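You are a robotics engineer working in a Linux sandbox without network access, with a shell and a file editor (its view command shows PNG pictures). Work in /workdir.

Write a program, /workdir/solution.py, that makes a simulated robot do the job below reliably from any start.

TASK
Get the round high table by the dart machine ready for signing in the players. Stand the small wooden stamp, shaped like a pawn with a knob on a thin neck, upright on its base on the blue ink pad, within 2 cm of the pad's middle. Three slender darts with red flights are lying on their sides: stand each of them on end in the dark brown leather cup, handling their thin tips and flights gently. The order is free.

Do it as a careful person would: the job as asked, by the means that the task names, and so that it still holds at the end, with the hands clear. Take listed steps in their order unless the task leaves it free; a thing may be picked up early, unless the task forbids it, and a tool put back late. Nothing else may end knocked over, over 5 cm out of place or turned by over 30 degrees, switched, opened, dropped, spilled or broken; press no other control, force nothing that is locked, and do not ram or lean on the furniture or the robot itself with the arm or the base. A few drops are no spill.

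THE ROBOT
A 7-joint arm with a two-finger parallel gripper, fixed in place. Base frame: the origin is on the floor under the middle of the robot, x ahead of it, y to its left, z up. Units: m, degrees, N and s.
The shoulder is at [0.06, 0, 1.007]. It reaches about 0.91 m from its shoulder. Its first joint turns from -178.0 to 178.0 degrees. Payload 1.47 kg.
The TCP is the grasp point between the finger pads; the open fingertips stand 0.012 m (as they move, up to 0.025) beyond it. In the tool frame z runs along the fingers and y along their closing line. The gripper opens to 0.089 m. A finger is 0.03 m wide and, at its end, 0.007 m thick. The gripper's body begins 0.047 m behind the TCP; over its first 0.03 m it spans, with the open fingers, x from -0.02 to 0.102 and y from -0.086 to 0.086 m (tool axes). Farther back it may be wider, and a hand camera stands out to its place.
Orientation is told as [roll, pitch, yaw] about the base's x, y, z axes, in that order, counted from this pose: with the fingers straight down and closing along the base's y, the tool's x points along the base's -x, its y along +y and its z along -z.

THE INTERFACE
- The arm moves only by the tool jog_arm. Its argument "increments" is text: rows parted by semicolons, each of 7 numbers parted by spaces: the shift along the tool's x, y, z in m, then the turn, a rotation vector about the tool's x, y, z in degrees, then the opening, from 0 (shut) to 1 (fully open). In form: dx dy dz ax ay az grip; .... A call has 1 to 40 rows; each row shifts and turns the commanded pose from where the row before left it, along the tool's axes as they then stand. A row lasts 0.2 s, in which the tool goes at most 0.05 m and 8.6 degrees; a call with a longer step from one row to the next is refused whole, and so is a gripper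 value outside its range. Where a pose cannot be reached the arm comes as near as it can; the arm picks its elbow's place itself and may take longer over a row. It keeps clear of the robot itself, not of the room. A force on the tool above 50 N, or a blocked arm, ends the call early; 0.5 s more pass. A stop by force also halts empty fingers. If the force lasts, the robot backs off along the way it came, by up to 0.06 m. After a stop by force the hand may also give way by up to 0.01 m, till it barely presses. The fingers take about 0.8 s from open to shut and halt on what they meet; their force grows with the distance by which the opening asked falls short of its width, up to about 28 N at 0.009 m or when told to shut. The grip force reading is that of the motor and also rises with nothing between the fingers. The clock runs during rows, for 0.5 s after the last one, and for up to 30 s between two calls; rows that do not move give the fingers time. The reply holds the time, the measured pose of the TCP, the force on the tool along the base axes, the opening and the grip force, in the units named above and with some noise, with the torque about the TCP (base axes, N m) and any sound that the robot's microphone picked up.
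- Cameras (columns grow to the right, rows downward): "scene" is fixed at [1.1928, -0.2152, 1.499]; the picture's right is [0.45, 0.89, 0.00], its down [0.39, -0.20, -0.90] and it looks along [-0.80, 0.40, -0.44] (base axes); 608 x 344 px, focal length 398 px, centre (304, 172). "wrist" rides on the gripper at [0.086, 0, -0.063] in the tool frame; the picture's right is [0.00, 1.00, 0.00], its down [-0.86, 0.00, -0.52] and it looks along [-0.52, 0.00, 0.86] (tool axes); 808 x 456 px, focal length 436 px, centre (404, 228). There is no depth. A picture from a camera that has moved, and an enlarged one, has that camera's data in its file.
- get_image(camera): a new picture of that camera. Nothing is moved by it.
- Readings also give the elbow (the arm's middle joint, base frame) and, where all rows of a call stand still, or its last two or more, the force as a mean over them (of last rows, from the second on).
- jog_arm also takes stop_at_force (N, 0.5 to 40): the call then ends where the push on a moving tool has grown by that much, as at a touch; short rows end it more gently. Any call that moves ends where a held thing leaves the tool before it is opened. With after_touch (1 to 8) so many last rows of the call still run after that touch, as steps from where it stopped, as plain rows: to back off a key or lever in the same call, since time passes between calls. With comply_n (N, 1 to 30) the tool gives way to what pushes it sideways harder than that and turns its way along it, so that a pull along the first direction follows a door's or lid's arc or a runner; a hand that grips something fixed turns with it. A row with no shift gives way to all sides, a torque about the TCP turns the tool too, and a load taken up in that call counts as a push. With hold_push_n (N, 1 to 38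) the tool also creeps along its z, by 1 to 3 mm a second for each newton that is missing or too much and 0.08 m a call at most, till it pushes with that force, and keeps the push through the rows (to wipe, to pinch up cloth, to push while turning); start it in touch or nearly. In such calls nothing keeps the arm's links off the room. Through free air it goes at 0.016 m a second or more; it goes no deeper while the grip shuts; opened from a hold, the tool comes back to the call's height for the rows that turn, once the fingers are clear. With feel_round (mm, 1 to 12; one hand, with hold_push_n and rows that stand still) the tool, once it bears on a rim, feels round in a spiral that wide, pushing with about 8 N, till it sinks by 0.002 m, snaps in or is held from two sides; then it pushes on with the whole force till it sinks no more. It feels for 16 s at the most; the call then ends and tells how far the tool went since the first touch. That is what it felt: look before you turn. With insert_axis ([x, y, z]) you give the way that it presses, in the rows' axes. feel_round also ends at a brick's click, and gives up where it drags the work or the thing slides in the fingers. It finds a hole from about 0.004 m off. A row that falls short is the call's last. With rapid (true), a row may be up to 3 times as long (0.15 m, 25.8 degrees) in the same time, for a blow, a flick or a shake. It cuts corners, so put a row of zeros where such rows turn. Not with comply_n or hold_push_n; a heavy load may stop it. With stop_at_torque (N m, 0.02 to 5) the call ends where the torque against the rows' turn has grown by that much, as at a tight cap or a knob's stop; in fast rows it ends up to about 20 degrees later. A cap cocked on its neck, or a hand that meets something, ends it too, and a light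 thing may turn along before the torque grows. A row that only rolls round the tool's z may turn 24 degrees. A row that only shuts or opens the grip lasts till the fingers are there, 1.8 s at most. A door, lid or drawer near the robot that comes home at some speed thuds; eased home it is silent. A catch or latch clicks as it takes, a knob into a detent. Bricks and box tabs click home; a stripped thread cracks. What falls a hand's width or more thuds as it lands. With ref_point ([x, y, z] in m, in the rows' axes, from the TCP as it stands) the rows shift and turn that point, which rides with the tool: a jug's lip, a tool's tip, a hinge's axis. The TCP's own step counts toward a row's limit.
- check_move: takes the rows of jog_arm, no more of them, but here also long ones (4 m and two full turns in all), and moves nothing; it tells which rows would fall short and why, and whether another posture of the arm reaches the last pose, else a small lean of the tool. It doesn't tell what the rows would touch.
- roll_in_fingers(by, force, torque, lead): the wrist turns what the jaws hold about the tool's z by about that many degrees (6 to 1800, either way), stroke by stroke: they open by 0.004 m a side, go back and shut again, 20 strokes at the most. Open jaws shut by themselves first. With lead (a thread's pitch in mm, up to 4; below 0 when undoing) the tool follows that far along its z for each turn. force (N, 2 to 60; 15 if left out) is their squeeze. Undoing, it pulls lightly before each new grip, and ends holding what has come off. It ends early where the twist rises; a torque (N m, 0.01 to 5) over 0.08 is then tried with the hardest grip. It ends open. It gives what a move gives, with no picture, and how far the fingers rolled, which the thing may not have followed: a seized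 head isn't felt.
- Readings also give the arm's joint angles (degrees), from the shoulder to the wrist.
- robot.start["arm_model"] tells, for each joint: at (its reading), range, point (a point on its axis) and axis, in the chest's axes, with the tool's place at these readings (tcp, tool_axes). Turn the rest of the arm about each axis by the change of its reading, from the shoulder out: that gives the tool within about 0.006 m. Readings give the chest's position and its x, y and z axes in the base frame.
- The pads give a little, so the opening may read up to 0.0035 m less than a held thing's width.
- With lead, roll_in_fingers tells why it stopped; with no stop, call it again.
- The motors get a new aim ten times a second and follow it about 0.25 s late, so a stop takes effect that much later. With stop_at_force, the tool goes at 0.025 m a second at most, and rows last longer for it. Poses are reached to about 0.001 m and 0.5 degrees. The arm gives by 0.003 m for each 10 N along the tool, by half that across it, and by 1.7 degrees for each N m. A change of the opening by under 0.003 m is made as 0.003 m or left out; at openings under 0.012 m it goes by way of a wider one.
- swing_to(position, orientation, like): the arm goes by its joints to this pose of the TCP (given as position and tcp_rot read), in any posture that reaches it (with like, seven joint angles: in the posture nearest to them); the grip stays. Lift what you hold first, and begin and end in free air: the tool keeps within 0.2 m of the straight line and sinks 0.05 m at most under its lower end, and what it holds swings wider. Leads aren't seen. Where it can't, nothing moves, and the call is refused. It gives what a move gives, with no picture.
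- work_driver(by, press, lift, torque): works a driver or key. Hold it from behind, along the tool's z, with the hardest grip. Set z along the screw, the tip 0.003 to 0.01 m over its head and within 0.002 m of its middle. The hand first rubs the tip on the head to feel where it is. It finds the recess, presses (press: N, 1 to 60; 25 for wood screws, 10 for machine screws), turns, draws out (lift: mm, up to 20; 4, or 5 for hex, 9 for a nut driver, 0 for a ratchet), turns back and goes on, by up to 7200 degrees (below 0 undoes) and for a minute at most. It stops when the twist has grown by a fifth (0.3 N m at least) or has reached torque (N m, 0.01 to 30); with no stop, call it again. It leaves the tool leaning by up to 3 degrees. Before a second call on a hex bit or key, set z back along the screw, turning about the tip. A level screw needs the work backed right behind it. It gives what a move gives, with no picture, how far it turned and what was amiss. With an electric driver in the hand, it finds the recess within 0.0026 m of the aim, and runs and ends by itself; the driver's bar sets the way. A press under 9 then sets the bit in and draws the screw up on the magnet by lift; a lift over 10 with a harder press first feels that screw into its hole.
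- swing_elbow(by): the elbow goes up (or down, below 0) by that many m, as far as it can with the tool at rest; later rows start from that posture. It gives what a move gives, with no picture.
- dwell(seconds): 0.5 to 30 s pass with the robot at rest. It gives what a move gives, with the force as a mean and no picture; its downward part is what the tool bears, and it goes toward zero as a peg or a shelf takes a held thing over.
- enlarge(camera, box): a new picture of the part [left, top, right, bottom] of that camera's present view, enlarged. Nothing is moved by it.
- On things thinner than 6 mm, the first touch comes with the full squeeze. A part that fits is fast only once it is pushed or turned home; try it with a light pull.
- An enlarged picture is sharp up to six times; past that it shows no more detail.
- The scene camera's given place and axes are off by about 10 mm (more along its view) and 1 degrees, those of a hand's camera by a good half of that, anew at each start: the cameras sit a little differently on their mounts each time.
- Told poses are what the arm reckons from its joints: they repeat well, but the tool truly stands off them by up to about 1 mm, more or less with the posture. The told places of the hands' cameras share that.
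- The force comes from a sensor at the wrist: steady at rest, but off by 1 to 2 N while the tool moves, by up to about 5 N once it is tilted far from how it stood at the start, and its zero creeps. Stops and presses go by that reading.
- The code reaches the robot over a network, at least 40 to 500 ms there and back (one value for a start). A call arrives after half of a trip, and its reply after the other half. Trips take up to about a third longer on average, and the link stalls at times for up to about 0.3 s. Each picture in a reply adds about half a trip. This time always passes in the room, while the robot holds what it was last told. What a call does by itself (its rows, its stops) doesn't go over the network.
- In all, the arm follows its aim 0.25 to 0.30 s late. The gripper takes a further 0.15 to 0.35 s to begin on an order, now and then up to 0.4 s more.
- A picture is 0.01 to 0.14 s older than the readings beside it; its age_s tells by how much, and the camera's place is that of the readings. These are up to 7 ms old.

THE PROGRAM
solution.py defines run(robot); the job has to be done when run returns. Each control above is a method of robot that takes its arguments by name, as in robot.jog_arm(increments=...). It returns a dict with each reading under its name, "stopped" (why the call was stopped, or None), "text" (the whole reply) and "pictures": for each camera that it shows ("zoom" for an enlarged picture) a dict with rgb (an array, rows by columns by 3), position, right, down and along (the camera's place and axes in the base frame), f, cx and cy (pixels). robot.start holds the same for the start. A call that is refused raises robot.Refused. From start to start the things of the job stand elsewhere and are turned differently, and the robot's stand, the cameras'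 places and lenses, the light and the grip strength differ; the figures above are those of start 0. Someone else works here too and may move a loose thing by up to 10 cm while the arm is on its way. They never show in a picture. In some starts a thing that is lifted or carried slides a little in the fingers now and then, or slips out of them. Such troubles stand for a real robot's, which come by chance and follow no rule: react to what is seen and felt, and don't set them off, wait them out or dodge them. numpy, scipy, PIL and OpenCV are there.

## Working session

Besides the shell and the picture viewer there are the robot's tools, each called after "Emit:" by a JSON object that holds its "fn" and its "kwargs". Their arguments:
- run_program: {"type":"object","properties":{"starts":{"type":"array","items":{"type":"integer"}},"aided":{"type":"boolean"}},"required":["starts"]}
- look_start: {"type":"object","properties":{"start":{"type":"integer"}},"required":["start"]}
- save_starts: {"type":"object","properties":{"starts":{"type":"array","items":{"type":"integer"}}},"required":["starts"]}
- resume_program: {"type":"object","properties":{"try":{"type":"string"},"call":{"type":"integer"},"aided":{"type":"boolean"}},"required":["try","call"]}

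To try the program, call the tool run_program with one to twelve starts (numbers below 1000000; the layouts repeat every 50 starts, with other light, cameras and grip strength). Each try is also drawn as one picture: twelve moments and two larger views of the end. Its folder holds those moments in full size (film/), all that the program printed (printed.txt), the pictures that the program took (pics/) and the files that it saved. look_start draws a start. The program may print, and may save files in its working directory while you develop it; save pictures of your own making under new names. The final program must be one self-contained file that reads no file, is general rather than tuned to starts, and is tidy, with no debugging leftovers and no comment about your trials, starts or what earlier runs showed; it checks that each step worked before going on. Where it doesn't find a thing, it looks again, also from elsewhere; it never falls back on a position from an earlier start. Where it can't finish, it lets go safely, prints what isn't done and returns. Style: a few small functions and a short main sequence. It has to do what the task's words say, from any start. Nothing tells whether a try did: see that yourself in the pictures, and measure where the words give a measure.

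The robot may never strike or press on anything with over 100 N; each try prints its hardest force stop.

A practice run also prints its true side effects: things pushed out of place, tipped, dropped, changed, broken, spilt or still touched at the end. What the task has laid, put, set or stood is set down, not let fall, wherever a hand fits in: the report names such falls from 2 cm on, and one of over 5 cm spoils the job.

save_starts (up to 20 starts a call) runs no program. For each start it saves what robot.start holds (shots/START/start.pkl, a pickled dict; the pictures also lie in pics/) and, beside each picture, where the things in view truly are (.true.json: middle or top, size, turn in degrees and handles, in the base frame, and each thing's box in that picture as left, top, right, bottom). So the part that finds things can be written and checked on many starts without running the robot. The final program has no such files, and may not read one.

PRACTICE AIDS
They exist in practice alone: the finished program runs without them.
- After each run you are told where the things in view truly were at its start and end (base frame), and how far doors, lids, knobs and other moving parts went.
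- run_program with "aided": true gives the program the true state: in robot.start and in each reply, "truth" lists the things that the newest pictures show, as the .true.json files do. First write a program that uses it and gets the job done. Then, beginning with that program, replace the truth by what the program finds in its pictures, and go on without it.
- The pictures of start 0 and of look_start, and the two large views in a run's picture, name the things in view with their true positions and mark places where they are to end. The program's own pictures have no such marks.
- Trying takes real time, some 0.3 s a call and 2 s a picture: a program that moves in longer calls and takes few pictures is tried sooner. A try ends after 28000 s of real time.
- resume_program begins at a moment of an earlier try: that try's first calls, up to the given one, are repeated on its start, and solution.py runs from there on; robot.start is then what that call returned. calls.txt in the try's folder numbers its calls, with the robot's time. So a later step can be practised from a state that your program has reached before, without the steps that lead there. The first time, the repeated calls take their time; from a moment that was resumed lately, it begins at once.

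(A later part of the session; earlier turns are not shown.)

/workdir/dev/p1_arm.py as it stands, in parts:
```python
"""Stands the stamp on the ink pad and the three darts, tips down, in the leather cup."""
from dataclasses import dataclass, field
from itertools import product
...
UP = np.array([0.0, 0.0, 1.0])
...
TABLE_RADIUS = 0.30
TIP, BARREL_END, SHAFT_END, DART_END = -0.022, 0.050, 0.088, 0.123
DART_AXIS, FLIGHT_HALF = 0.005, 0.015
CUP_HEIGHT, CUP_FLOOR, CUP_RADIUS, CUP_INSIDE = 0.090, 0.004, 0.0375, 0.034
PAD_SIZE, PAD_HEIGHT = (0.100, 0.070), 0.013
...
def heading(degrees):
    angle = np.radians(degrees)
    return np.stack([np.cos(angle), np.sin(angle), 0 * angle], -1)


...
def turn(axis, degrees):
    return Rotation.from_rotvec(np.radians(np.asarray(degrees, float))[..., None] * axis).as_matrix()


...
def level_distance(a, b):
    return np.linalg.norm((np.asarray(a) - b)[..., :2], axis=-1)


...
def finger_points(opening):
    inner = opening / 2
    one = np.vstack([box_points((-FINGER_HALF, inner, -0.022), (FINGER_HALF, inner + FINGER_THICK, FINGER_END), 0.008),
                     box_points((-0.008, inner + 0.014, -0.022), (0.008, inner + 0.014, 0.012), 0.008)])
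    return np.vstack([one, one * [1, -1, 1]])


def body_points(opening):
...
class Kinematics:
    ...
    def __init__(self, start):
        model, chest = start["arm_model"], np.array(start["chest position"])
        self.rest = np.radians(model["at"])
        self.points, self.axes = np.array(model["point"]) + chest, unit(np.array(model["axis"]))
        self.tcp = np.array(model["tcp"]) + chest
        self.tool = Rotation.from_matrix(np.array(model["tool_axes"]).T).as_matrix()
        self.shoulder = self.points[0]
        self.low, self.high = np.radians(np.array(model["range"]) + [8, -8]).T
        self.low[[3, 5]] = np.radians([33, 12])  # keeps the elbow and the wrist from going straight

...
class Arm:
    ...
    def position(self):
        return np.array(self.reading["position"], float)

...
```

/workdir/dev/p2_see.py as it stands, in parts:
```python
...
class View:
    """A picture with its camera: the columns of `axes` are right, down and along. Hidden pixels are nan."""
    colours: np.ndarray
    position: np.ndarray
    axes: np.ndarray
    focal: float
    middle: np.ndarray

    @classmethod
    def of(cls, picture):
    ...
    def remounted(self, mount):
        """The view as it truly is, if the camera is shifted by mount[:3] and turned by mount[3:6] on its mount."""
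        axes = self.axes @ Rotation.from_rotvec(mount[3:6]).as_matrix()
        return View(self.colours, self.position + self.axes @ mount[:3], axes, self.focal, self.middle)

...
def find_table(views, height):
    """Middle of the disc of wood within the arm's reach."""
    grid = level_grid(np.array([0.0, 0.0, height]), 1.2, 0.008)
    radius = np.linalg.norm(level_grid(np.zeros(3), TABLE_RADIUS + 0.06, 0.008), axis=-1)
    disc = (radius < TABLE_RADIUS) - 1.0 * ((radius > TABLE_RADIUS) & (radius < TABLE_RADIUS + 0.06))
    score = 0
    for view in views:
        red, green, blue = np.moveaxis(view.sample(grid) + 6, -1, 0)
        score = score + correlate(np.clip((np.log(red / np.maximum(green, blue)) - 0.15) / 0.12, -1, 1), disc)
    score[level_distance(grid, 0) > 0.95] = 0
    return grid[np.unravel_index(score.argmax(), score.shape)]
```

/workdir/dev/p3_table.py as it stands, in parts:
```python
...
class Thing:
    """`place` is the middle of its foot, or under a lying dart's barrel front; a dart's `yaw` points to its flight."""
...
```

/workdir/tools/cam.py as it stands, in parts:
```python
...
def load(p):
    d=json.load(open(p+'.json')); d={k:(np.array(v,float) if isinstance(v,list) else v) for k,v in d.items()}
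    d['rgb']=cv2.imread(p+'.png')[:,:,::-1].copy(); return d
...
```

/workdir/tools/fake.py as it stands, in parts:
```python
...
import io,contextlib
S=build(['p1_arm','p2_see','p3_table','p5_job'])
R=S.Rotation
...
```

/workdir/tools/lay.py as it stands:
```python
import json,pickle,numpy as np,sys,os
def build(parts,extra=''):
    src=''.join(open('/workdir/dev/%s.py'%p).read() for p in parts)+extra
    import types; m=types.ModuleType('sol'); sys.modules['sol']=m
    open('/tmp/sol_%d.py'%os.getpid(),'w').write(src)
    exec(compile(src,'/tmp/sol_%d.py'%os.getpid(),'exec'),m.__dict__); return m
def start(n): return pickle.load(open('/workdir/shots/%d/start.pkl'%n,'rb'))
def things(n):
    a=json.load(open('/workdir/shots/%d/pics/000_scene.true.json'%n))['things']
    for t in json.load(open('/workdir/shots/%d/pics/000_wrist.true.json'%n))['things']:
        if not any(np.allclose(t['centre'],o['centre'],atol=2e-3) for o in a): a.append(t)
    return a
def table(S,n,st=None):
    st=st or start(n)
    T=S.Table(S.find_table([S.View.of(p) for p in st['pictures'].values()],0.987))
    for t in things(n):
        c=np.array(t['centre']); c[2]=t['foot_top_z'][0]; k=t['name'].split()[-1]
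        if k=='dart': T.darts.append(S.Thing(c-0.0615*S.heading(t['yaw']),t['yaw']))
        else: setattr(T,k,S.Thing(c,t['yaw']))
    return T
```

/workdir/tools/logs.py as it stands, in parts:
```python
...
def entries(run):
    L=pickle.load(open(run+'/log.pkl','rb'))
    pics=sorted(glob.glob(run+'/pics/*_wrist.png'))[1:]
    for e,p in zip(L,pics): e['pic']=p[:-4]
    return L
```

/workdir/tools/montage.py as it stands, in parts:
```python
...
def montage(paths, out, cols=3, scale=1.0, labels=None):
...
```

View /workdir/view/m1.png

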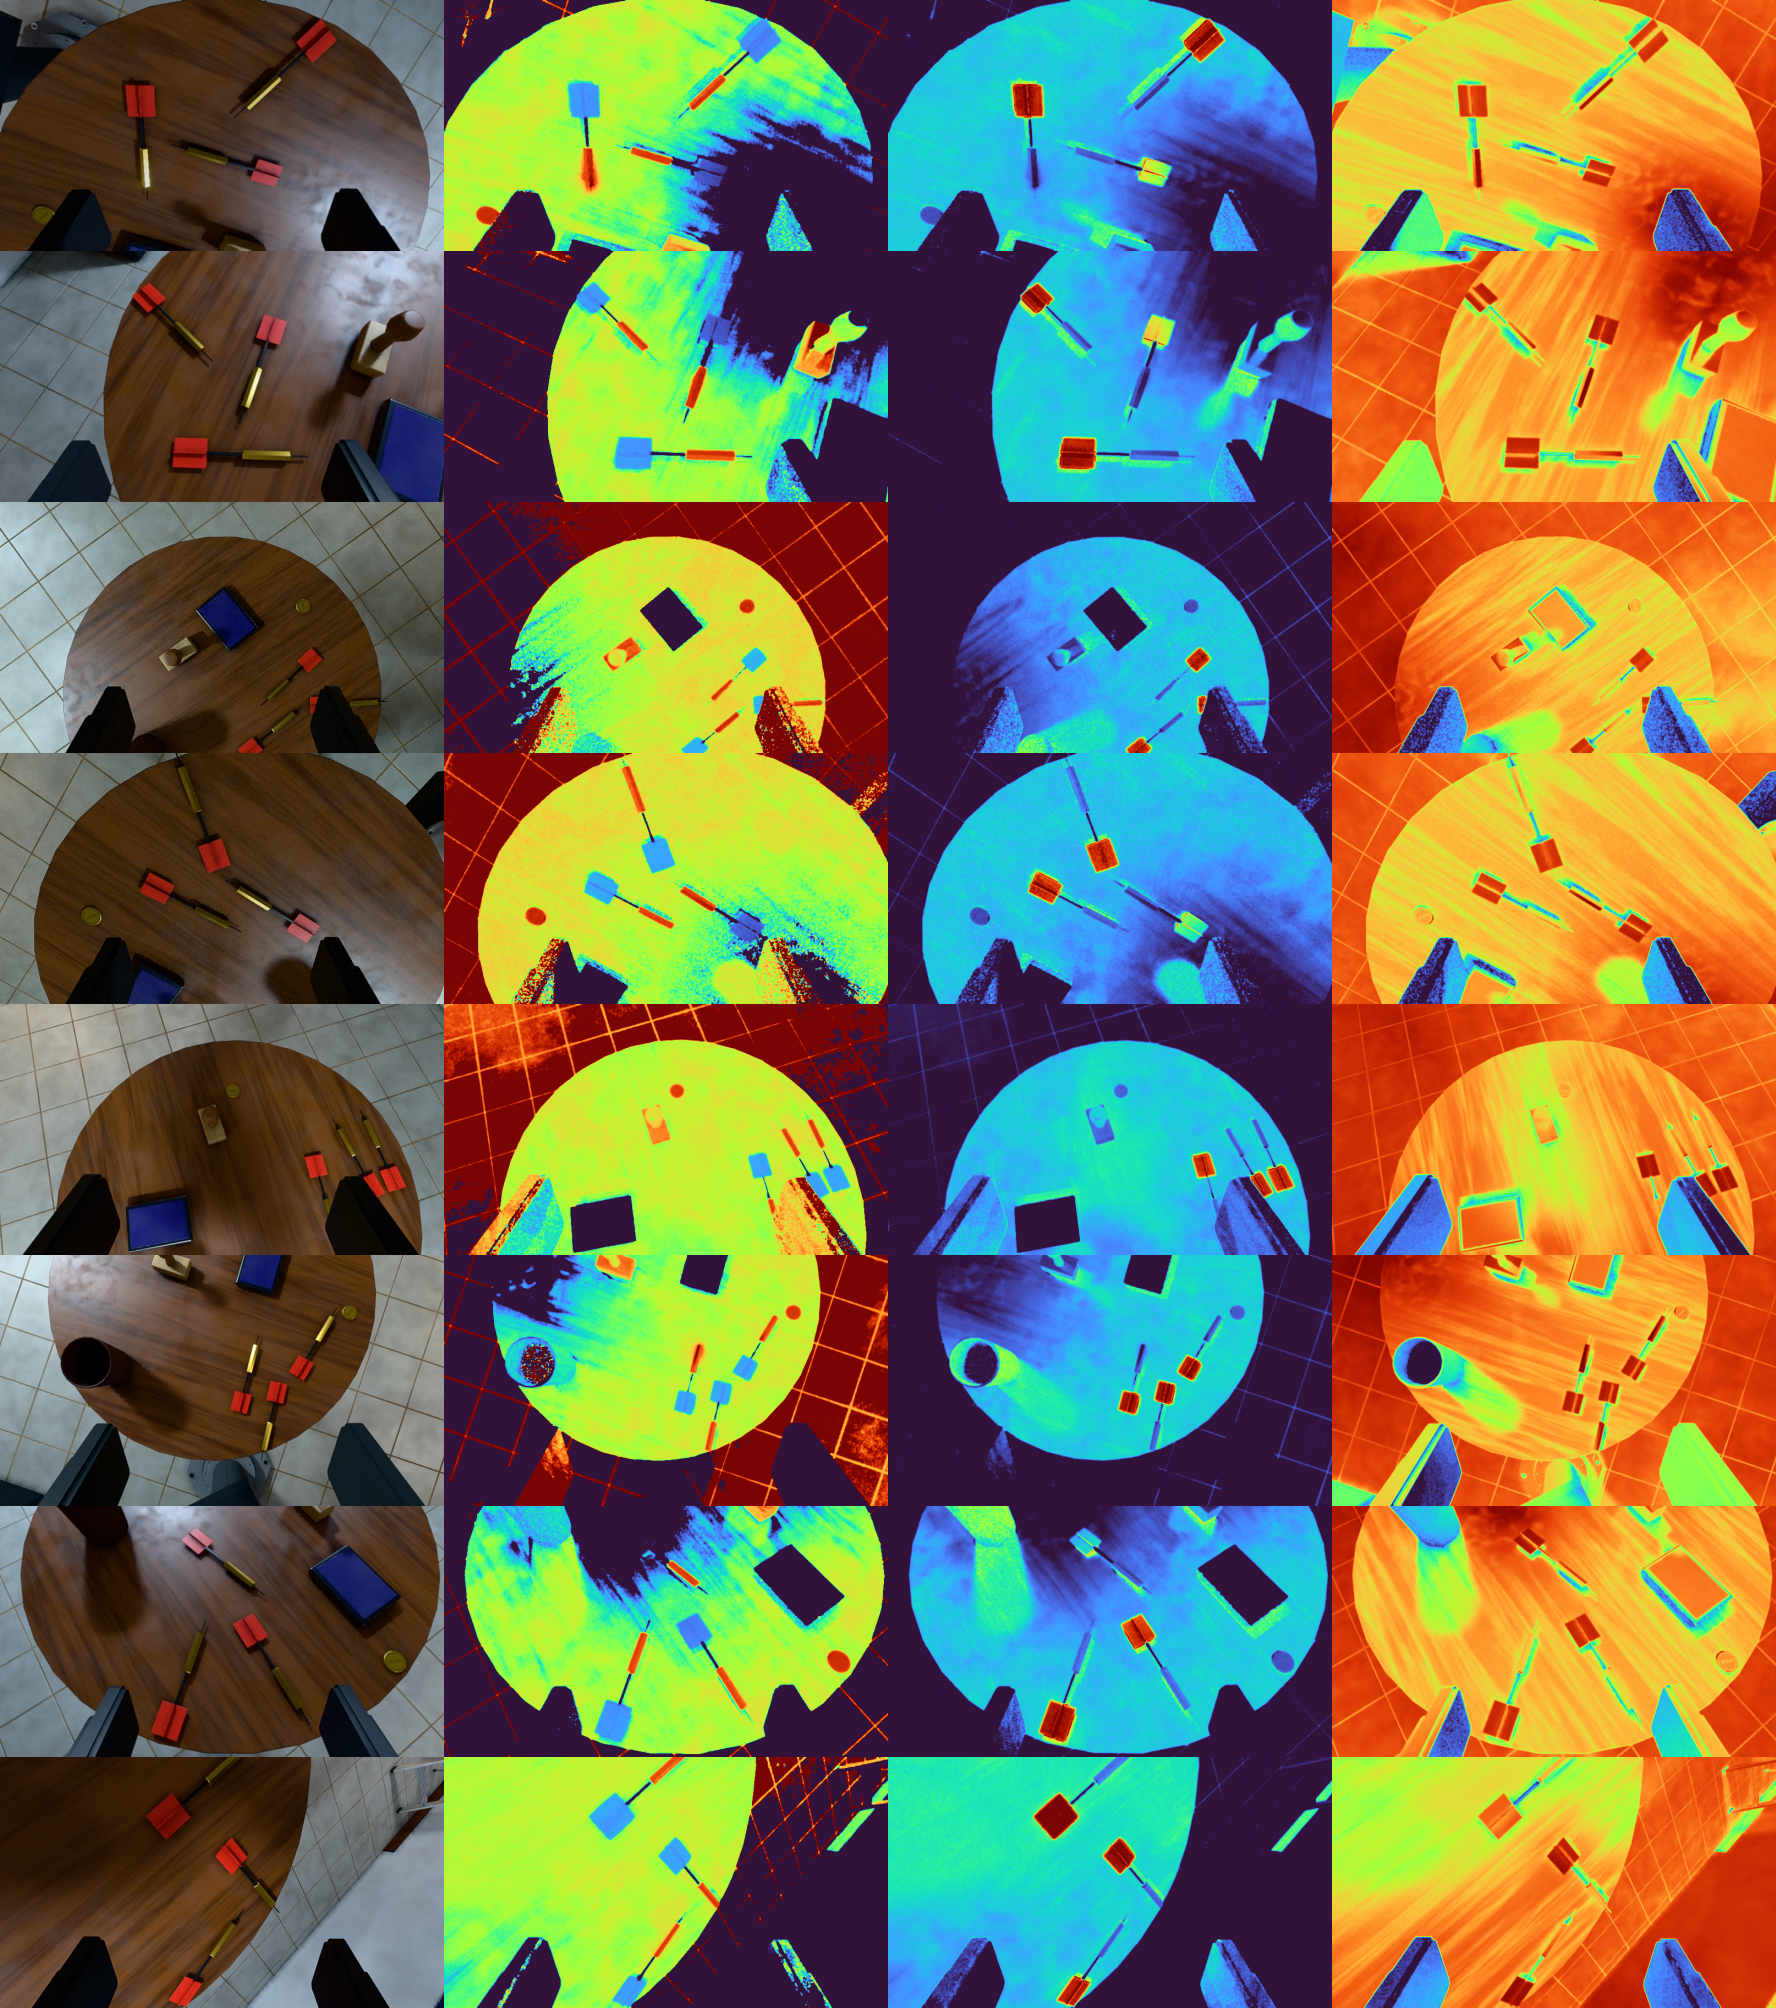

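```bash
cd /workdir && cat > dev/p3_see.py <<'E'


# ---------------------------------------------------------------- pictures

RED, YELLOW, BLUE, DARK, WOOD = range(5)


def colour_cues(rgb):
    """For each pixel, how much it looks like a flight, brass or pale wood, ink, the cup and the table."""
    red, green, blue = cv2.split(cv2.GaussianBlur(np.array(rgb, np.float32), (0, 0), 0.7))
    wood = (red > 1.25 * green) & (green > 1.25 * blue) & (red < 2.5 * green) & (red > 30)
    level = 90.0
    if wood.sum() > 3000:
        level, green = np.median(red[wood]), green * np.median((red + blue)[wood] / (2 * green[wood]))
    bright, off_wood = np.max([red, green, blue], axis=0), red + blue - 2 * green
    scale = np.maximum(bright, 0.6 * level) + 10
    cues = [np.minimum(red - green, off_wood) / (np.maximum(bright, level) + 10) / 0.6,
            np.minimum(green - blue, -off_wood) / scale / 0.3,
            (blue - np.maximum(red, green)) / scale / 0.5,
            np.log(level / (bright + 3)) / 2.2,
            (np.log((red + 6) / (np.maximum(green, blue) + 6)) - 0.03) / 0.24]
    return [cue.clip(0, 1).astype(np.float32) for cue in cues]


@dataclass
class View:
    """A picture with its camera: the columns of `axes` are right, down and along. Hidden pixels are nan."""
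    cues: list
    position: np.ndarray
    axes: np.ndarray
    focal: float
    middle: np.ndarray

    @classmethod
    def of(cls, picture):
        axes = Rotation.from_matrix(np.column_stack([picture[k] for k in ("right", "down", "along")])).as_matrix()
        return cls(colour_cues(picture["rgb"]), np.array(picture["position"], float), axes,
                   picture["f"], np.array([picture["cx"], picture["cy"]]) - 0.5)

    def remounted(self, mount):
        """The view as it truly is, if the camera is shifted by mount[:3] and turned by mount[3:6] on its mount."""
        axes = self.axes @ Rotation.from_rotvec(mount[3:6]).as_matrix()
        return replace(self, position=self.position + self.axes @ mount[:3], axes=axes)

    def pixels(self, points):
        local = (points - self.position) @ self.axes
        return (self.middle + self.focal * local[..., :2] / local[..., 2:].clip(1e-4)).clip(-9999, 9999)

    def on_level(self, pixels, height):
        rays = np.insert((pixels - self.middle) / self.focal, 2, 1, -1) @ self.axes.T
        return self.position + rays * (np.asarray(height)[..., None] - self.position[2]) / rays[..., 2:]

    def sample(self, cue, points):
        where = self.pixels(points).astype(np.float32).reshape(len(points), -1, 2)
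        return cv2.remap(self.cues[cue], where, None, cv2.INTER_LINEAR, borderValue=np.nan).reshape(points.shape[:-1])

    def hide(self, points, margin):
        mask, hull = np.zeros(self.cues[0].shape, np.uint8), cv2.convexHull(self.pixels(points).astype(np.int32))
        cv2.drawContours(mask, [hull], 0, 1, cv2.FILLED)
        cv2.drawContours(mask, [hull], 0, 1, 2 * margin)
        self.cues = [np.where(mask, np.float32("nan"), cue) for cue in self.cues]


def level_grid(middle, half, pitch):
    steps = np.arange(-round(half / pitch), round(half / pitch) + 1) * pitch
    return middle + np.stack([*np.meshgrid(steps, steps), np.zeros((len(steps),) * 2)], -1)


def find_table(views, height):
    """Middle of the disc of wood within the arm's reach."""
    grid = level_grid(height * UP, 1.2, 0.008)
    radius = level_distance(level_grid(np.zeros(3), TABLE_RADIUS + 0.06, 0.008), 0)
    disc = np.select([radius < TABLE_RADIUS, radius < TABLE_RADIUS + 0.06], [1.0, -1.0])
    wood = sum(np.nan_to_num(2 * view.sample(WOOD, grid) - 1) for view in views)
    score = cv2.filter2D(wood, -1, disc, borderType=cv2.BORDER_CONSTANT) * (level_distance(grid, 0) < 0.95)
    return grid[np.unravel_index(score.argmax(), score.shape)]


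@dataclass
class Outline:
    """The edge of an upright prism that shows in one cue: points and outward normals in the thing's axes."""
    cue: int
    points: np.ndarray
    normals: np.ndarray
    low: float
    high: float

    @classmethod
    def box(cls, cue, rear, front, half, low, high):
        corners = np.array([(rear, -half, 0), (front, -half, 0), (front, half, 0), (rear, half, 0)])
        sides = [np.linspace(a, b, int(np.linalg.norm(b - a) / 0.005) + 3)[1:-1] for a, b in zip(corners, np.roll(corners, -1, 0))]
        return cls(cue, np.vstack(sides), heading(np.repeat([-90.0, 0, 90, 180], list(map(len, sides)))), low, high)

    @classmethod
    def disc(cls, cue, radius, height):
        normals = heading(np.arange(0.0, 360, 10))
        return cls(cue, radius * normals, normals, height, height)

    def contrast(self, view, places, yaws):
        """For many poses: by how much the cue is stronger inside the edge than outside, and what share of it is in sight."""
        spin = turn(UP, yaws).transpose(0, 2, 1)
        points, normals = places[:, None] + self.points @ spin, self.normals @ spin
        faces_camera = ((view.position - points) * normals).sum(-1) > 0
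        points[..., 2] += np.where(faces_camera, self.low, self.high)
        offsets = np.array([-0.003, -0.001, 0.001, 0.003])
        steps = view.sample(self.cue, points[:, :, None] + normals[:, :, None] * offsets[:, None]) @ -np.sign(offsets) / 2
        return np.nan_to_num(steps).mean(1), np.isfinite(steps).mean(1)


@dataclass
class Pattern:
    """How a thing looks. It is sought at blobs of its first outline's cue; `least` is the contrast each outline needs."""
    outlines: list
    least: tuple
    yaws: np.ndarray
    tilt: float = 0.0


FLIGHT = Outline.box(RED, SHAFT_END, DART_END, FLIGHT_HALF, DART_AXIS, DART_AXIS)
BARREL = Outline.box(YELLOW, 0, BARREL_END, 0.0045, DART_AXIS, DART_AXIS)
PATTERNS = {
    "dart": Pattern([FLIGHT, BARREL], (0.25, 0.25), np.arange(0.0, 360, 4)),
    "pad": Pattern([Outline.box(BLUE, -0.045, 0.045, 0.030, PAD_HEIGHT, PAD_HEIGHT)], (0.25,), np.arange(0.0, 180, 6)),
    "stamp": Pattern([Outline.box(YELLOW, -0.031, 0.031, 0.016, 0, 0.022)], (0.15,), np.arange(0.0, 180, 8)),
    "cup": Pattern([Outline.disc(DARK, CUP_RADIUS, CUP_HEIGHT), Outline.disc(DARK, CUP_INSIDE, CUP_HEIGHT)], (0.15, 0.1), np.zeros(1)),
    "token": Pattern([Outline.disc(YELLOW, 0.013, 0.002)], (0.5,), np.zeros(1)),
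}


def blobs(view, outline, middle, height):
    """Places on a level where the outline's cue is strongest over about the outline's area."""
    grid = level_grid(np.append(middle[:2], height + (outline.low + outline.high) / 2), TABLE_RADIUS + 0.02, 0.003)
    width = np.ptp(outline.points[:, 1])
    strength = cv2.GaussianBlur(np.nan_to_num(view.sample(outline.cue, grid)), (0, 0), width / 0.009)
    peaks = (strength == ndimage.maximum_filter(strength, int(width / 0.003))) & (strength > 0.12)
    peaks &= level_distance(grid, middle) < TABLE_RADIUS + 0.01
    return grid[peaks][np.argsort(-strength[peaks])[:6]] * [1, 1, 0] + height * UP


def fit(view, pattern, blob):
    """The pose near a blob that suits a pattern best."""
    centre, span = pattern.outlines[0].points.mean(0), np.ptp(pattern.outlines[0].points[:, 1]) / 4

    def rate(poses):
        places = blob + poses * [1, 1, 0] - turn(UP, poses[:, 2]) @ centre
        return places, np.array([outline.contrast(view, places, poses[:, 2]) for outline in pattern.outlines])

    shifts = np.linspace(-span, span, 2 * int(span / 0.004) + 3)
    poses = np.array(list(product(shifts, shifts, pattern.yaws)))
    for size in (1, 1, 0.5, 0.5, 0.25, 0.25, 0.12, 0.06):
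        best = poses[rate(poses)[1][:, 0].sum(0).argmax()]
        poses = best + size * np.array(list(product((0, -0.002, 0.002), (0, -0.002, 0.002), (0, -2, 2))))
    places, rating = rate(best[None])
    contrast, share = rating[:, :, 0].T
    return Thing(places[0], best[2]), contrast / np.maximum(share, 0.01), share
E
python3 - <<'E'
s=open('/workdir/dev/p1_arm.py').read()
s=s.replace("from dataclasses import dataclass, field","from dataclasses import dataclass, field, replace")
open('/workdir/dev/p1_arm.py','w').write(s)
E
mv dev/p2_see.py dev/old_p2_see.py; mv dev/p3_table.py dev/p2_table.py
sed -i "s/'p2_see','p3_table'/'p2_table','p3_see'/" tools/fake.py
cat > tools/data.py <<'E'
import sys; sys.path.insert(0,'/workdir/tools')
from lay import *; from logs import *; from montage import montage; import cv2, cam
def pic(p): return cam.load(p)
def tool(S,a): return np.array(a['position']), S.Rotation.from_euler('xyz',a['tcp_rot'],degrees=True).as_matrix()@S.FINGERS_DOWN
def truth(S,tr):
    out=[]
    for t in tr:
        c=np.array(t['centre']); c[2]=t['foot_top_z'][0]; k=t['name'].split()[-1]
        if k=='dart':
            if t['foot_top_z'][1]>1.015: continue
            c=c-0.0615*S.heading(t['yaw']); c[2]=0.987
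        out.append((k,S.Thing(c,t['yaw'])))
    return out
def middle(S,run):
    return S.find_table([S.View.of(pic(run+'/pics/000_'+c)) for c in ('scene','wrist')],0.987)
E
cat > /tmp/t6.py <<'E'
import sys; sys.path.insert(0,'/workdir/tools')
from data import *; import time
S=build(['p1_arm','p2_table','p3_see'])
ims=[]
for run,k in (('008_start17',2),('008_start14',1),('007_start0',8),('007_start0',9),('007_start0',10),('007_start32',12)):
    e=entries('runs/'+run)[k]; P=pic(e['pic']); v=S.View.of(P); p,R=tool(S,e['arm']); o=e['arm']['opening']
    im=P['rgb'][:,:,::-1].copy()
    for pts in (S.finger_points(o),S.body_points(o)):
        W=p+pts@R.T
        for u in v.pixels(W[(W-v.position)@v.axes[:,2]>0.01]): cv2.circle(im,tuple(int(x) for x in u),1,(0,255,0),-1)
    ims.append(im); ims.append((np.dstack([v.cues[2],v.cues[1],v.cues[0]])*255).astype(np.uint8)); ims.append(cv2.cvtColor((v.cues[3]*255).astype(np.uint8),cv2.COLOR_GRAY2BGR))
montage(ims,'view/m1.png',3,0.6)
E
python3 /tmp/t6.py
```

```text
(no output)
```

View /workdir/view/m1.png

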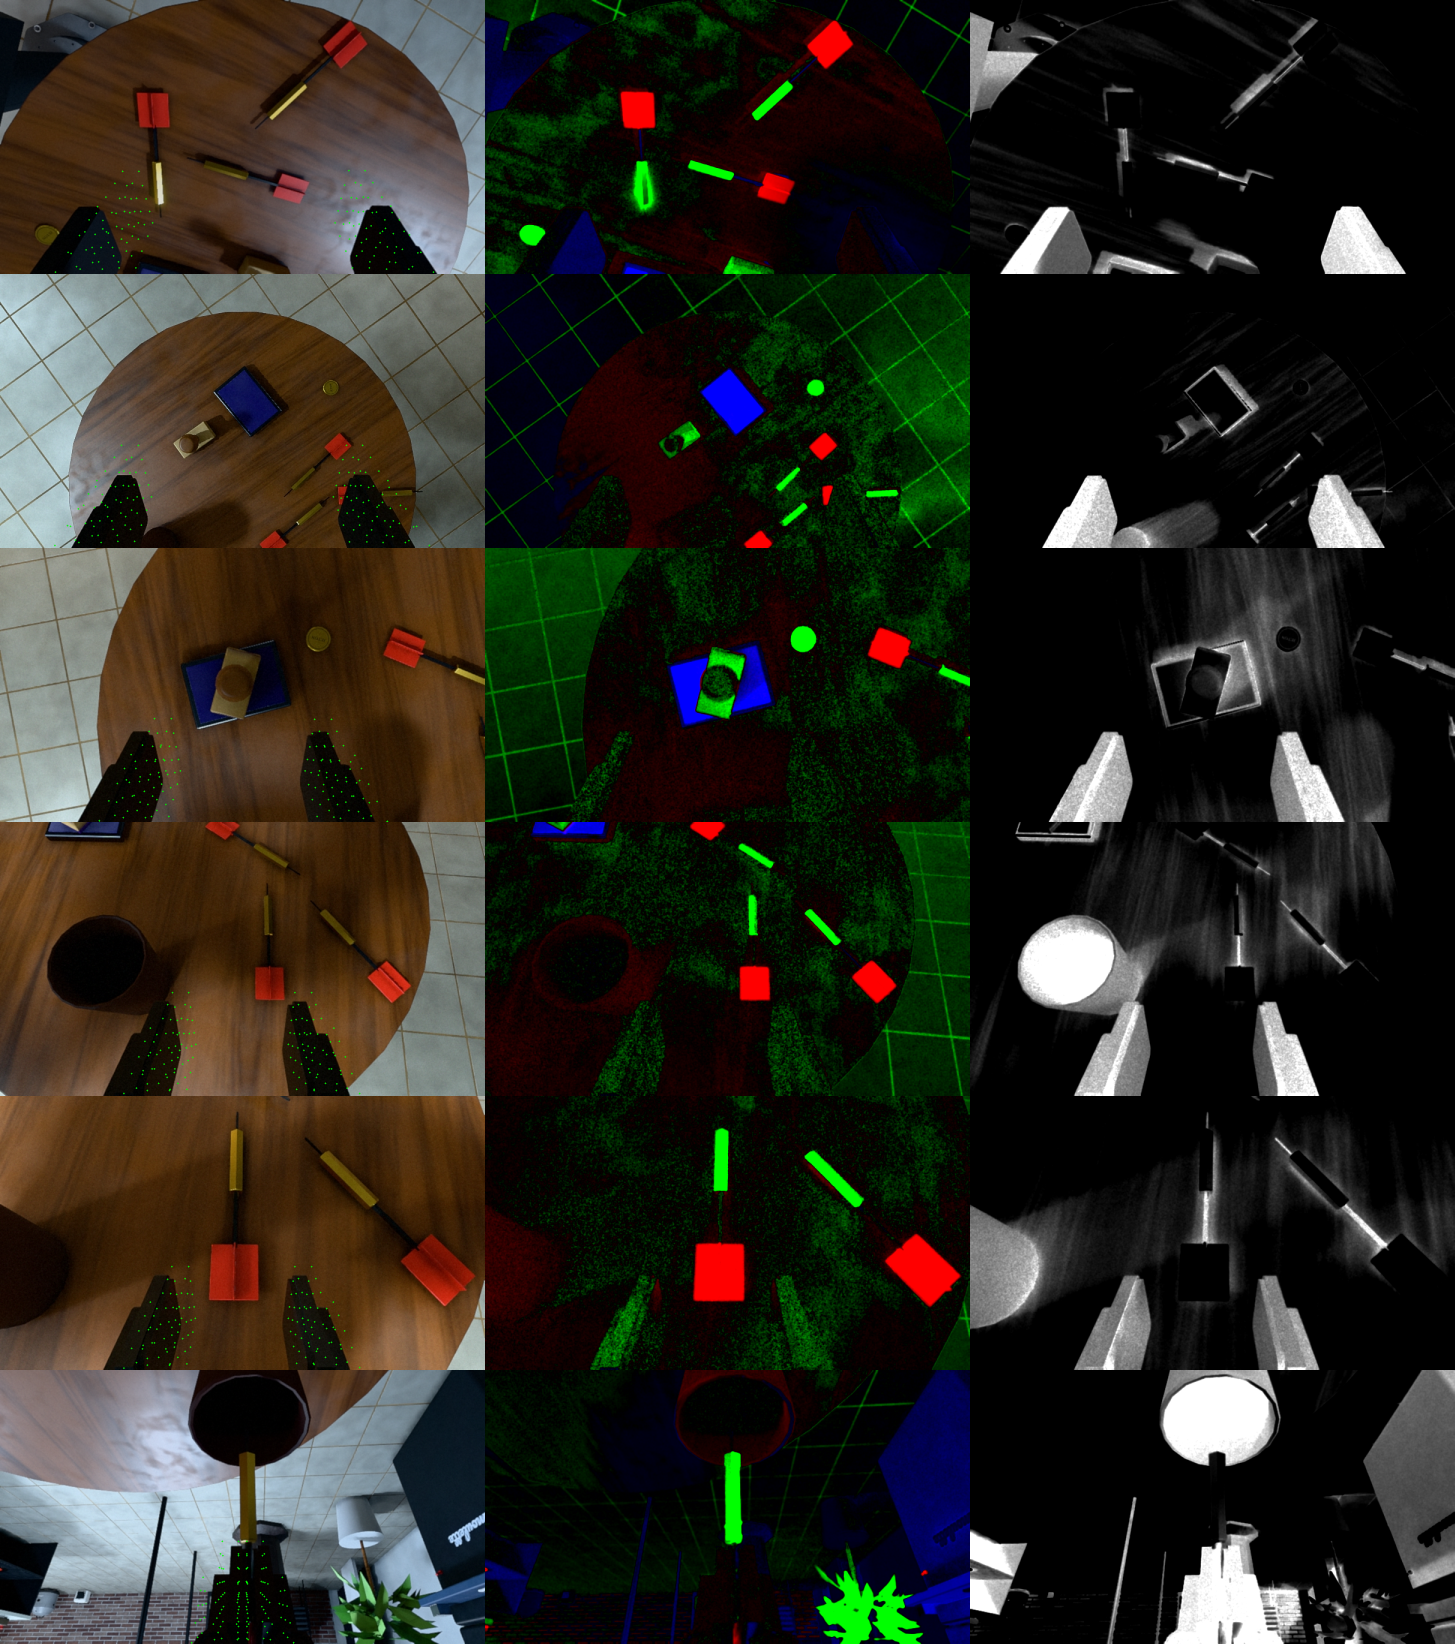

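```bash
cd /workdir && ls dev tools runs && cat dev/p1_arm.py
```

```text
dev:
aided.py
base0.py
collect.py
kin0.py
old_p1.py
old_p2_see.py
old_p5.py
p1_arm.py
p2_table.py
p3_see.py
p5_job.py

runs:
003_start5
004_start3
005_start4
006_start0
006_start1
007_start0
007_start1
007_start10
007_start32
008_start11
008_start13
008_start14
008_start17
008_start2
008_start21
008_start26
008_start28
008_start31
008_start37
008_start6
008_start8

tools:
cam.py
data.py
fake.py
lay.py
logs.py
montage.py
plot.py
"""Stands the stamp on the ink pad and the three darts, tips down, in the leather cup."""
from dataclasses import dataclass, field, replace
from itertools import product

import cv2
import numpy as np
from scipy import ndimage
from scipy.optimize import least_squares, minimize
from scipy.spatial.transform import Rotation

UP = np.array([0.0, 0.0, 1.0])
FINGERS_DOWN = np.diag([-1.0, 1.0, -1.0])

# The hand, in the tool frame (m).
FULL_OPENING, LOOKING, NARROW = 0.089, 0.045, 0.018
FINGER_HALF, FINGER_THICK, FINGER_END = 0.016, 0.007, 0.0245
CAMERA_AT = np.array([0.086, 0.0, -0.063])
CAMERA_SLANT = 31.1

# The things (m). Places on a dart are counted from the barrel's front end, where the tip begins.
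TABLE_RADIUS = 0.30
TIP, BARREL_END, SHAFT_END, DART_END = -0.022, 0.050, 0.088, 0.123
DART_AXIS, FLIGHT_HALF = 0.005, 0.015
CUP_HEIGHT, CUP_FLOOR, CUP_RADIUS, CUP_INSIDE = 0.090, 0.004, 0.0375, 0.034
PAD_SIZE, PAD_HEIGHT = (0.100, 0.070), 0.013
STAMP_BASE, KNOB_HEIGHT = ((-0.031, -0.016, 0.0), (0.031, 0.016, 0.022)), 0.062


class Trouble(Exception):
    """A step did not work out."""


# ---------------------------------------------------------------- geometry

def unit(v):
    return v / np.linalg.norm(v, axis=-1, keepdims=True)


def heading(degrees):
    angle = np.radians(degrees)
    return np.stack([np.cos(angle), np.sin(angle), 0 * angle], -1)


def bearing(v):
    return np.degrees(np.arctan2(v[..., 1], v[..., 0]))


def wrapped(degrees, period=360.0):
    return (degrees + period / 2) % period - period / 2


def turn(axis, degrees):
    return Rotation.from_rotvec(np.radians(np.asarray(degrees, float))[..., None] * axis).as_matrix()


def slanted(azimuth, slant):
    """Tool axes with the fingers `slant` degrees off straight down, toward `azimuth`.

    The closing line is level. The camera is above the fingers for a positive slant, under them for a negative one.
    """
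    return turn(UP, azimuth) @ turn(np.array([0.0, -1.0, 0.0]), slant) @ np.diag([1.0, -1.0, -1.0])


def level_distance(a, b):
    return np.linalg.norm((np.asarray(a) - b)[..., :2], axis=-1)


def box_points(low, high, spacing=0.02):
    counts = np.ceil((np.subtract(high, low)) / spacing).astype(int) + 1
    return np.array(list(product(*map(np.linspace, low, high, counts))))


def finger_points(opening):
    inner = opening / 2
    one = np.vstack([box_points((-FINGER_HALF, inner, -0.022), (FINGER_HALF, inner + FINGER_THICK, FINGER_END), 0.008),
                     box_points((-0.008, inner + 0.014, -0.022), (0.008, inner + 0.014, 0.012), 0.008)])
    return np.vstack([one, one * [1, -1, 1]])


def body_points(opening):
    knuckle = opening / 2 + 0.052
    return np.vstack([box_points((-0.008, -knuckle, -0.065), (0.008, knuckle, -0.037)),
                      box_points((-0.026, -0.051, -0.085), (0.026, 0.051, -0.047)),
                      box_points((-0.056, -0.018, -0.125), (-0.056, 0.018, -0.085)),
                      box_points((-0.038, -0.051, -0.175), (0.038, 0.051, -0.100), 0.026),
                      box_points((0.076, -0.014, -0.105), (0.110, 0.014, -0.069))])


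def gap_to(posts, points, radii=0.0):
    """Least distance of each set of points (or balls) from upright cylinders, given as rows of x, y, radius, top."""
    least = np.full(points.shape[:-2], np.inf)
    for x, y, radius, top in posts:
        aside = np.hypot(points[..., 0] - x, points[..., 1] - y) - radius
        above = points[..., 2] - top
        gap = np.hypot(aside.clip(0), above.clip(0)) + np.maximum(aside, above).clip(None, 0)
        least = np.minimum(least, (gap - radii).min(-1))
    return least


# ---------------------------------------------------------------- the arm

class Kinematics:
    """The arm's model. Every method works on many postures (radians) at once."""

    LINK_RADII = np.repeat([0.058, 0.053, 0.050, 0.043], [9, 6, 3, 5])

    def __init__(self, start):
        model, chest = start["arm_model"], np.array(start["chest position"])
        self.rest = np.radians(model["at"])
        self.points, self.axes = np.array(model["point"]) + chest, unit(np.array(model["axis"]))
        self.tcp = np.array(model["tcp"]) + chest
        self.tool = Rotation.from_matrix(np.array(model["tool_axes"]).T).as_matrix()
        self.shoulder = self.points[0]
        self.low, self.high = np.radians(np.array(model["range"]) + [8, -8]).T
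        self.low[[3, 5]] = np.radians([33, 12])  # keeps the elbow and the wrist from going straight

    def forward(self, q):
        rot, shift, points, axes = np.tile(np.eye(3), (len(q), 1, 1)), np.zeros((len(q), 3)), [], []
        for point, axis, angle in zip(self.points, self.axes, (q - self.rest).T):
            points.append(rot @ point + shift)
            axes.append(rot @ axis)
            rot = rot @ Rotation.from_rotvec(np.outer(angle, axis)).as_matrix()
            shift = points[-1] - rot @ point
        return rot @ self.tcp + shift, rot @ self.tool, np.stack(points, 1), np.stack(axes, 1)

    def refine(self, q, position, rot, rounds=25, elbow_up=0.0):
        """Postures near q for these poses, and whether each pose is reached."""
        for left in range(rounds, 0, -1):
            tcp, tool, points, axes = self.forward(q)
            miss = np.hstack([position - tcp, 0.3 * Rotation.from_matrix(rot @ tool.transpose(0, 2, 1)).as_rotvec()])
            effect = np.concatenate([np.cross(axes, tcp[:, None] - points), 0.3 * axes], 2)
            wish = -q * np.eye(7)[2] * elbow_up * (left > 10)
            stiff = effect.transpose(0, 2, 1) @ effect + 3e-4 * np.eye(6)
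            step = wish + (effect @ np.linalg.solve(stiff, (miss - (wish[:, None] @ effect)[:, 0])[..., None]))[..., 0]
            q = q + step / np.maximum(1, np.abs(step).max(1, keepdims=True) / 0.4)
            q[:, :6] = q[:, :6].clip(self.low[:6], self.high[:6])
        return q, np.linalg.norm(miss, axis=1) < 5e-4

    def solve(self, position, rot):
        """Elbow-up postures for these poses, and whether each pose is reached."""
        q = np.tile(np.radians([0.0, 10, 0, 75, 0, 80, 0]), (len(position), 1))
        q[:, 0] = np.radians(bearing(position - self.shoulder))
        camera_side = np.einsum("ni,nij->nj", rot[:, :, 0], self.forward(q)[1])
        q[:, 6] = np.radians(bearing(camera_side))
        q, reached = self.refine(q, position, rot, 45, 0.3)
        q[:, 6] = wrapped(q[:, 6], 2 * np.pi)
        return q, reached

    def links(self, q):
        """Centres of the balls that cover the upper arm, elbow, forearm, wrist and flange."""
        tcp, tool, points, axes = self.forward(q)
        spots = ([points[:, 1] + s * axes[:, 2] for s in (0.10, 0.16, 0.22, 0.27)]
                 + [points[:, 1] + 0.07 * axes[:, 2] + 0.075 * axes[:, 1]]
                 + [points[:, 3] + s * axes[:, 3] for s in (-0.08, -0.03, 0.02)]
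                 + [points[:, 4] - 0.26 * axes[:, 4] - 0.075 * axes[:, 3]]
                 + [points[:, 4] - s * axes[:, 4] for s in np.linspace(0.05, 0.30, 6)]
                 + [points[:, 5] + s * axes[:, 5] for s in (-0.05, 0.0, 0.05)]
                 + [tcp - s * tool[:, :, 2] for s in (0.18, 0.21, 0.24, 0.275)]
                 + [(points[:, 5] + tcp - 0.18 * tool[:, :, 2]) / 2])
        return np.stack(spots, 1)

    def room(self, q, opening, posts, load=None):
        """Spare room of each posture. The first post is the table, which the fingers and a load may touch."""
        tcp, tool = self.forward(q)[:2]
        small = finger_points(opening) if load is None else np.vstack([finger_points(opening), load])
        small, body = (tcp[:, None] + part @ tool.transpose(0, 2, 1) for part in (small, body_points(opening)))
        return np.min([gap_to(posts[1:], small), gap_to(posts, body) - 0.007,
                       gap_to(posts, self.links(q), self.LINK_RADII) - 0.012], axis=0)

    def rate(self, stages, posts, load=None):
        """For many ways through the same stages (positions, axes, opening): the last postures and the spare room."""
        q, spare = None, np.inf
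        for position, rot, opening in stages:
            q, reached = self.solve(position, rot) if q is None else self.refine(q, position, rot)
            reached &= (self.low[6] < q[:, 6]) & (q[:, 6] < self.high[6])
            room = np.full(len(q), -np.inf)
            if reached.any():
                room[reached] = self.room(q[reached], opening, posts, load)
            spare = np.minimum(spare, room)
        return q, spare


class Arm:
    """Moves the robot and keeps its latest readings."""

    def __init__(self, robot):
        self.robot, self.reading = robot, robot.start
        self.model = Kinematics(robot.start)
        self.aim = self.position, self.rot
        self.opening = FULL_OPENING
        self.load = None  # points of the held thing, in the tool frame

    @property
    def position(self):
        return np.array(self.reading["position"], float)

    @property
    def rot(self):
        return Rotation.from_euler("xyz", self.reading["tcp_rot"], degrees=True).as_matrix() @ FINGERS_DOWN

    @property
    def posture(self):
        return np.radians(self.reading["joint angles"])

    def note(self, reading, position, rot):
        """Takes in a move's reply and tells whether the tool got to its aim."""
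        self.reading = reading
        arrived = not reading["stopped"] and np.linalg.norm(self.position - position) < 0.004
        self.aim = (position, rot) if arrived else (self.position, self.rot)
        if self.load is not None and reading["opening"] < 0.0015:
            self.load = None
            raise Trouble("the held thing left the fingers")
        return arrived

    def glide(self, position, rot=None, opening=None, step=0.025, **guard):
        """A straight move; tells whether it got to its end."""
        here, axes = self.aim
        rot = axes if rot is None else rot
        self.opening = self.opening if opening is None else opening
        spin = Rotation.from_matrix(axes.T @ rot).as_rotvec(degrees=True)
        count = int(np.clip(np.ceil(max(np.linalg.norm(position - here) / step, np.linalg.norm(spin) / 5)), 1, 40))
        rows = [[*(position - here) / count @ axes @ turn(spin, k / count), *spin / count, self.opening / FULL_OPENING]
                for k in range(count)]
        text = "; ".join(" ".join(f"{value:.6f}" for value in row) for row in rows)
        return self.note(self.robot.jog_arm(increments=text, **guard), position, rot)

    def move(self, position, rot=None, opening=None, step=0.025):
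        if not self.glide(position, rot, opening, step) and np.linalg.norm(self.position - position) > 0.008:
            raise Trouble("a move fell short")

    def feel(self, position, rot=None, force=2.0):
        """A slow move that ends at a touch; tells whether there was one."""
        self.glide(position, rot, step=0.002, stop_at_force=force)
        return bool(self.reading["stopped"])

    def draw_back(self, distance):
        """Away from where the fingers point, as far as the arm can."""
        self.glide(self.aim[0] - distance * self.aim[1][:, 2])

    def jaws(self, opening):
        self.glide(*self.aim, opening)
        return self.reading["opening"]

    def let_go(self, opening):
        self.load = None
        self.jaws(opening)

    def route(self, goal, posts):
        """Postures that take the tool to a goal posture along a line, arched as little as clears everything."""
        start, model, posts = self.posture, self.model, posts[:1] + posts
        ends = model.forward(np.array([start, goal]))[0]
        wanted = min(0.015, model.room(np.array([start, goal]), self.opening, posts, self.load).min() - 0.003)
        best, most = None, min(0.0, wanted)
        even = list(np.linspace(0, 1, int(np.abs(goal - start).max() / 1.0) + 2))
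        shapes = even, [0] + even, even + [1], [0] + even + [1]
        for arch, shares in product((0.0, 0.03, 0.06, 0.10, 0.15, 0.20, 0.27), shapes):
            share = np.array(shares)[:, None]
            way, line = start + share * (goal - start), ends[0] + share * (ends[1] - ends[0])
            line[:, 2] = line[:, 2].clip(ends[:, 2].min() + arch)
            position, rot = model.forward(way)[:2]
            exact, reached = model.refine(way, line, rot)
            way[:, 1] -= (line - position)[:, 2] / level_distance(position, model.shoulder)
            way[reached] = exact[reached]
            way[:, 6] = way[:, 6].clip(-3.0, 3.0)
            way[0], way[-1] = start, goal
            fine = np.vstack([np.linspace(a, b, 12) for a, b in zip(way, way[1:])])
            if (spare := model.room(fine, self.opening, posts, self.load).min()) > most:
                best, most = way[1:], spare
                if spare > wanted:
                    break
        if best is None:
            raise Trouble("there is no clear way for the arm")
        return best

    def travel(self, goal, posts):
        way = self.route(goal, posts)
        for q, position, rot in zip(way, *self.model.forward(way)[:2]):
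            self.swing(q, position, rot)

    def swing(self, q, position, rot):
        angles = Rotation.from_matrix(rot @ FINGERS_DOWN).as_euler("xyz", degrees=True)
        try:
            reading = self.robot.swing_to(position=position.tolist(), orientation=angles.tolist(), like=np.degrees(q).tolist())
        except self.robot.Refused:
            return self.move(position, rot)
        if not self.note(reading, position, rot) and reading["stopped"]:
            raise Trouble(f"a swing was stopped: {reading['stopped']}")
```

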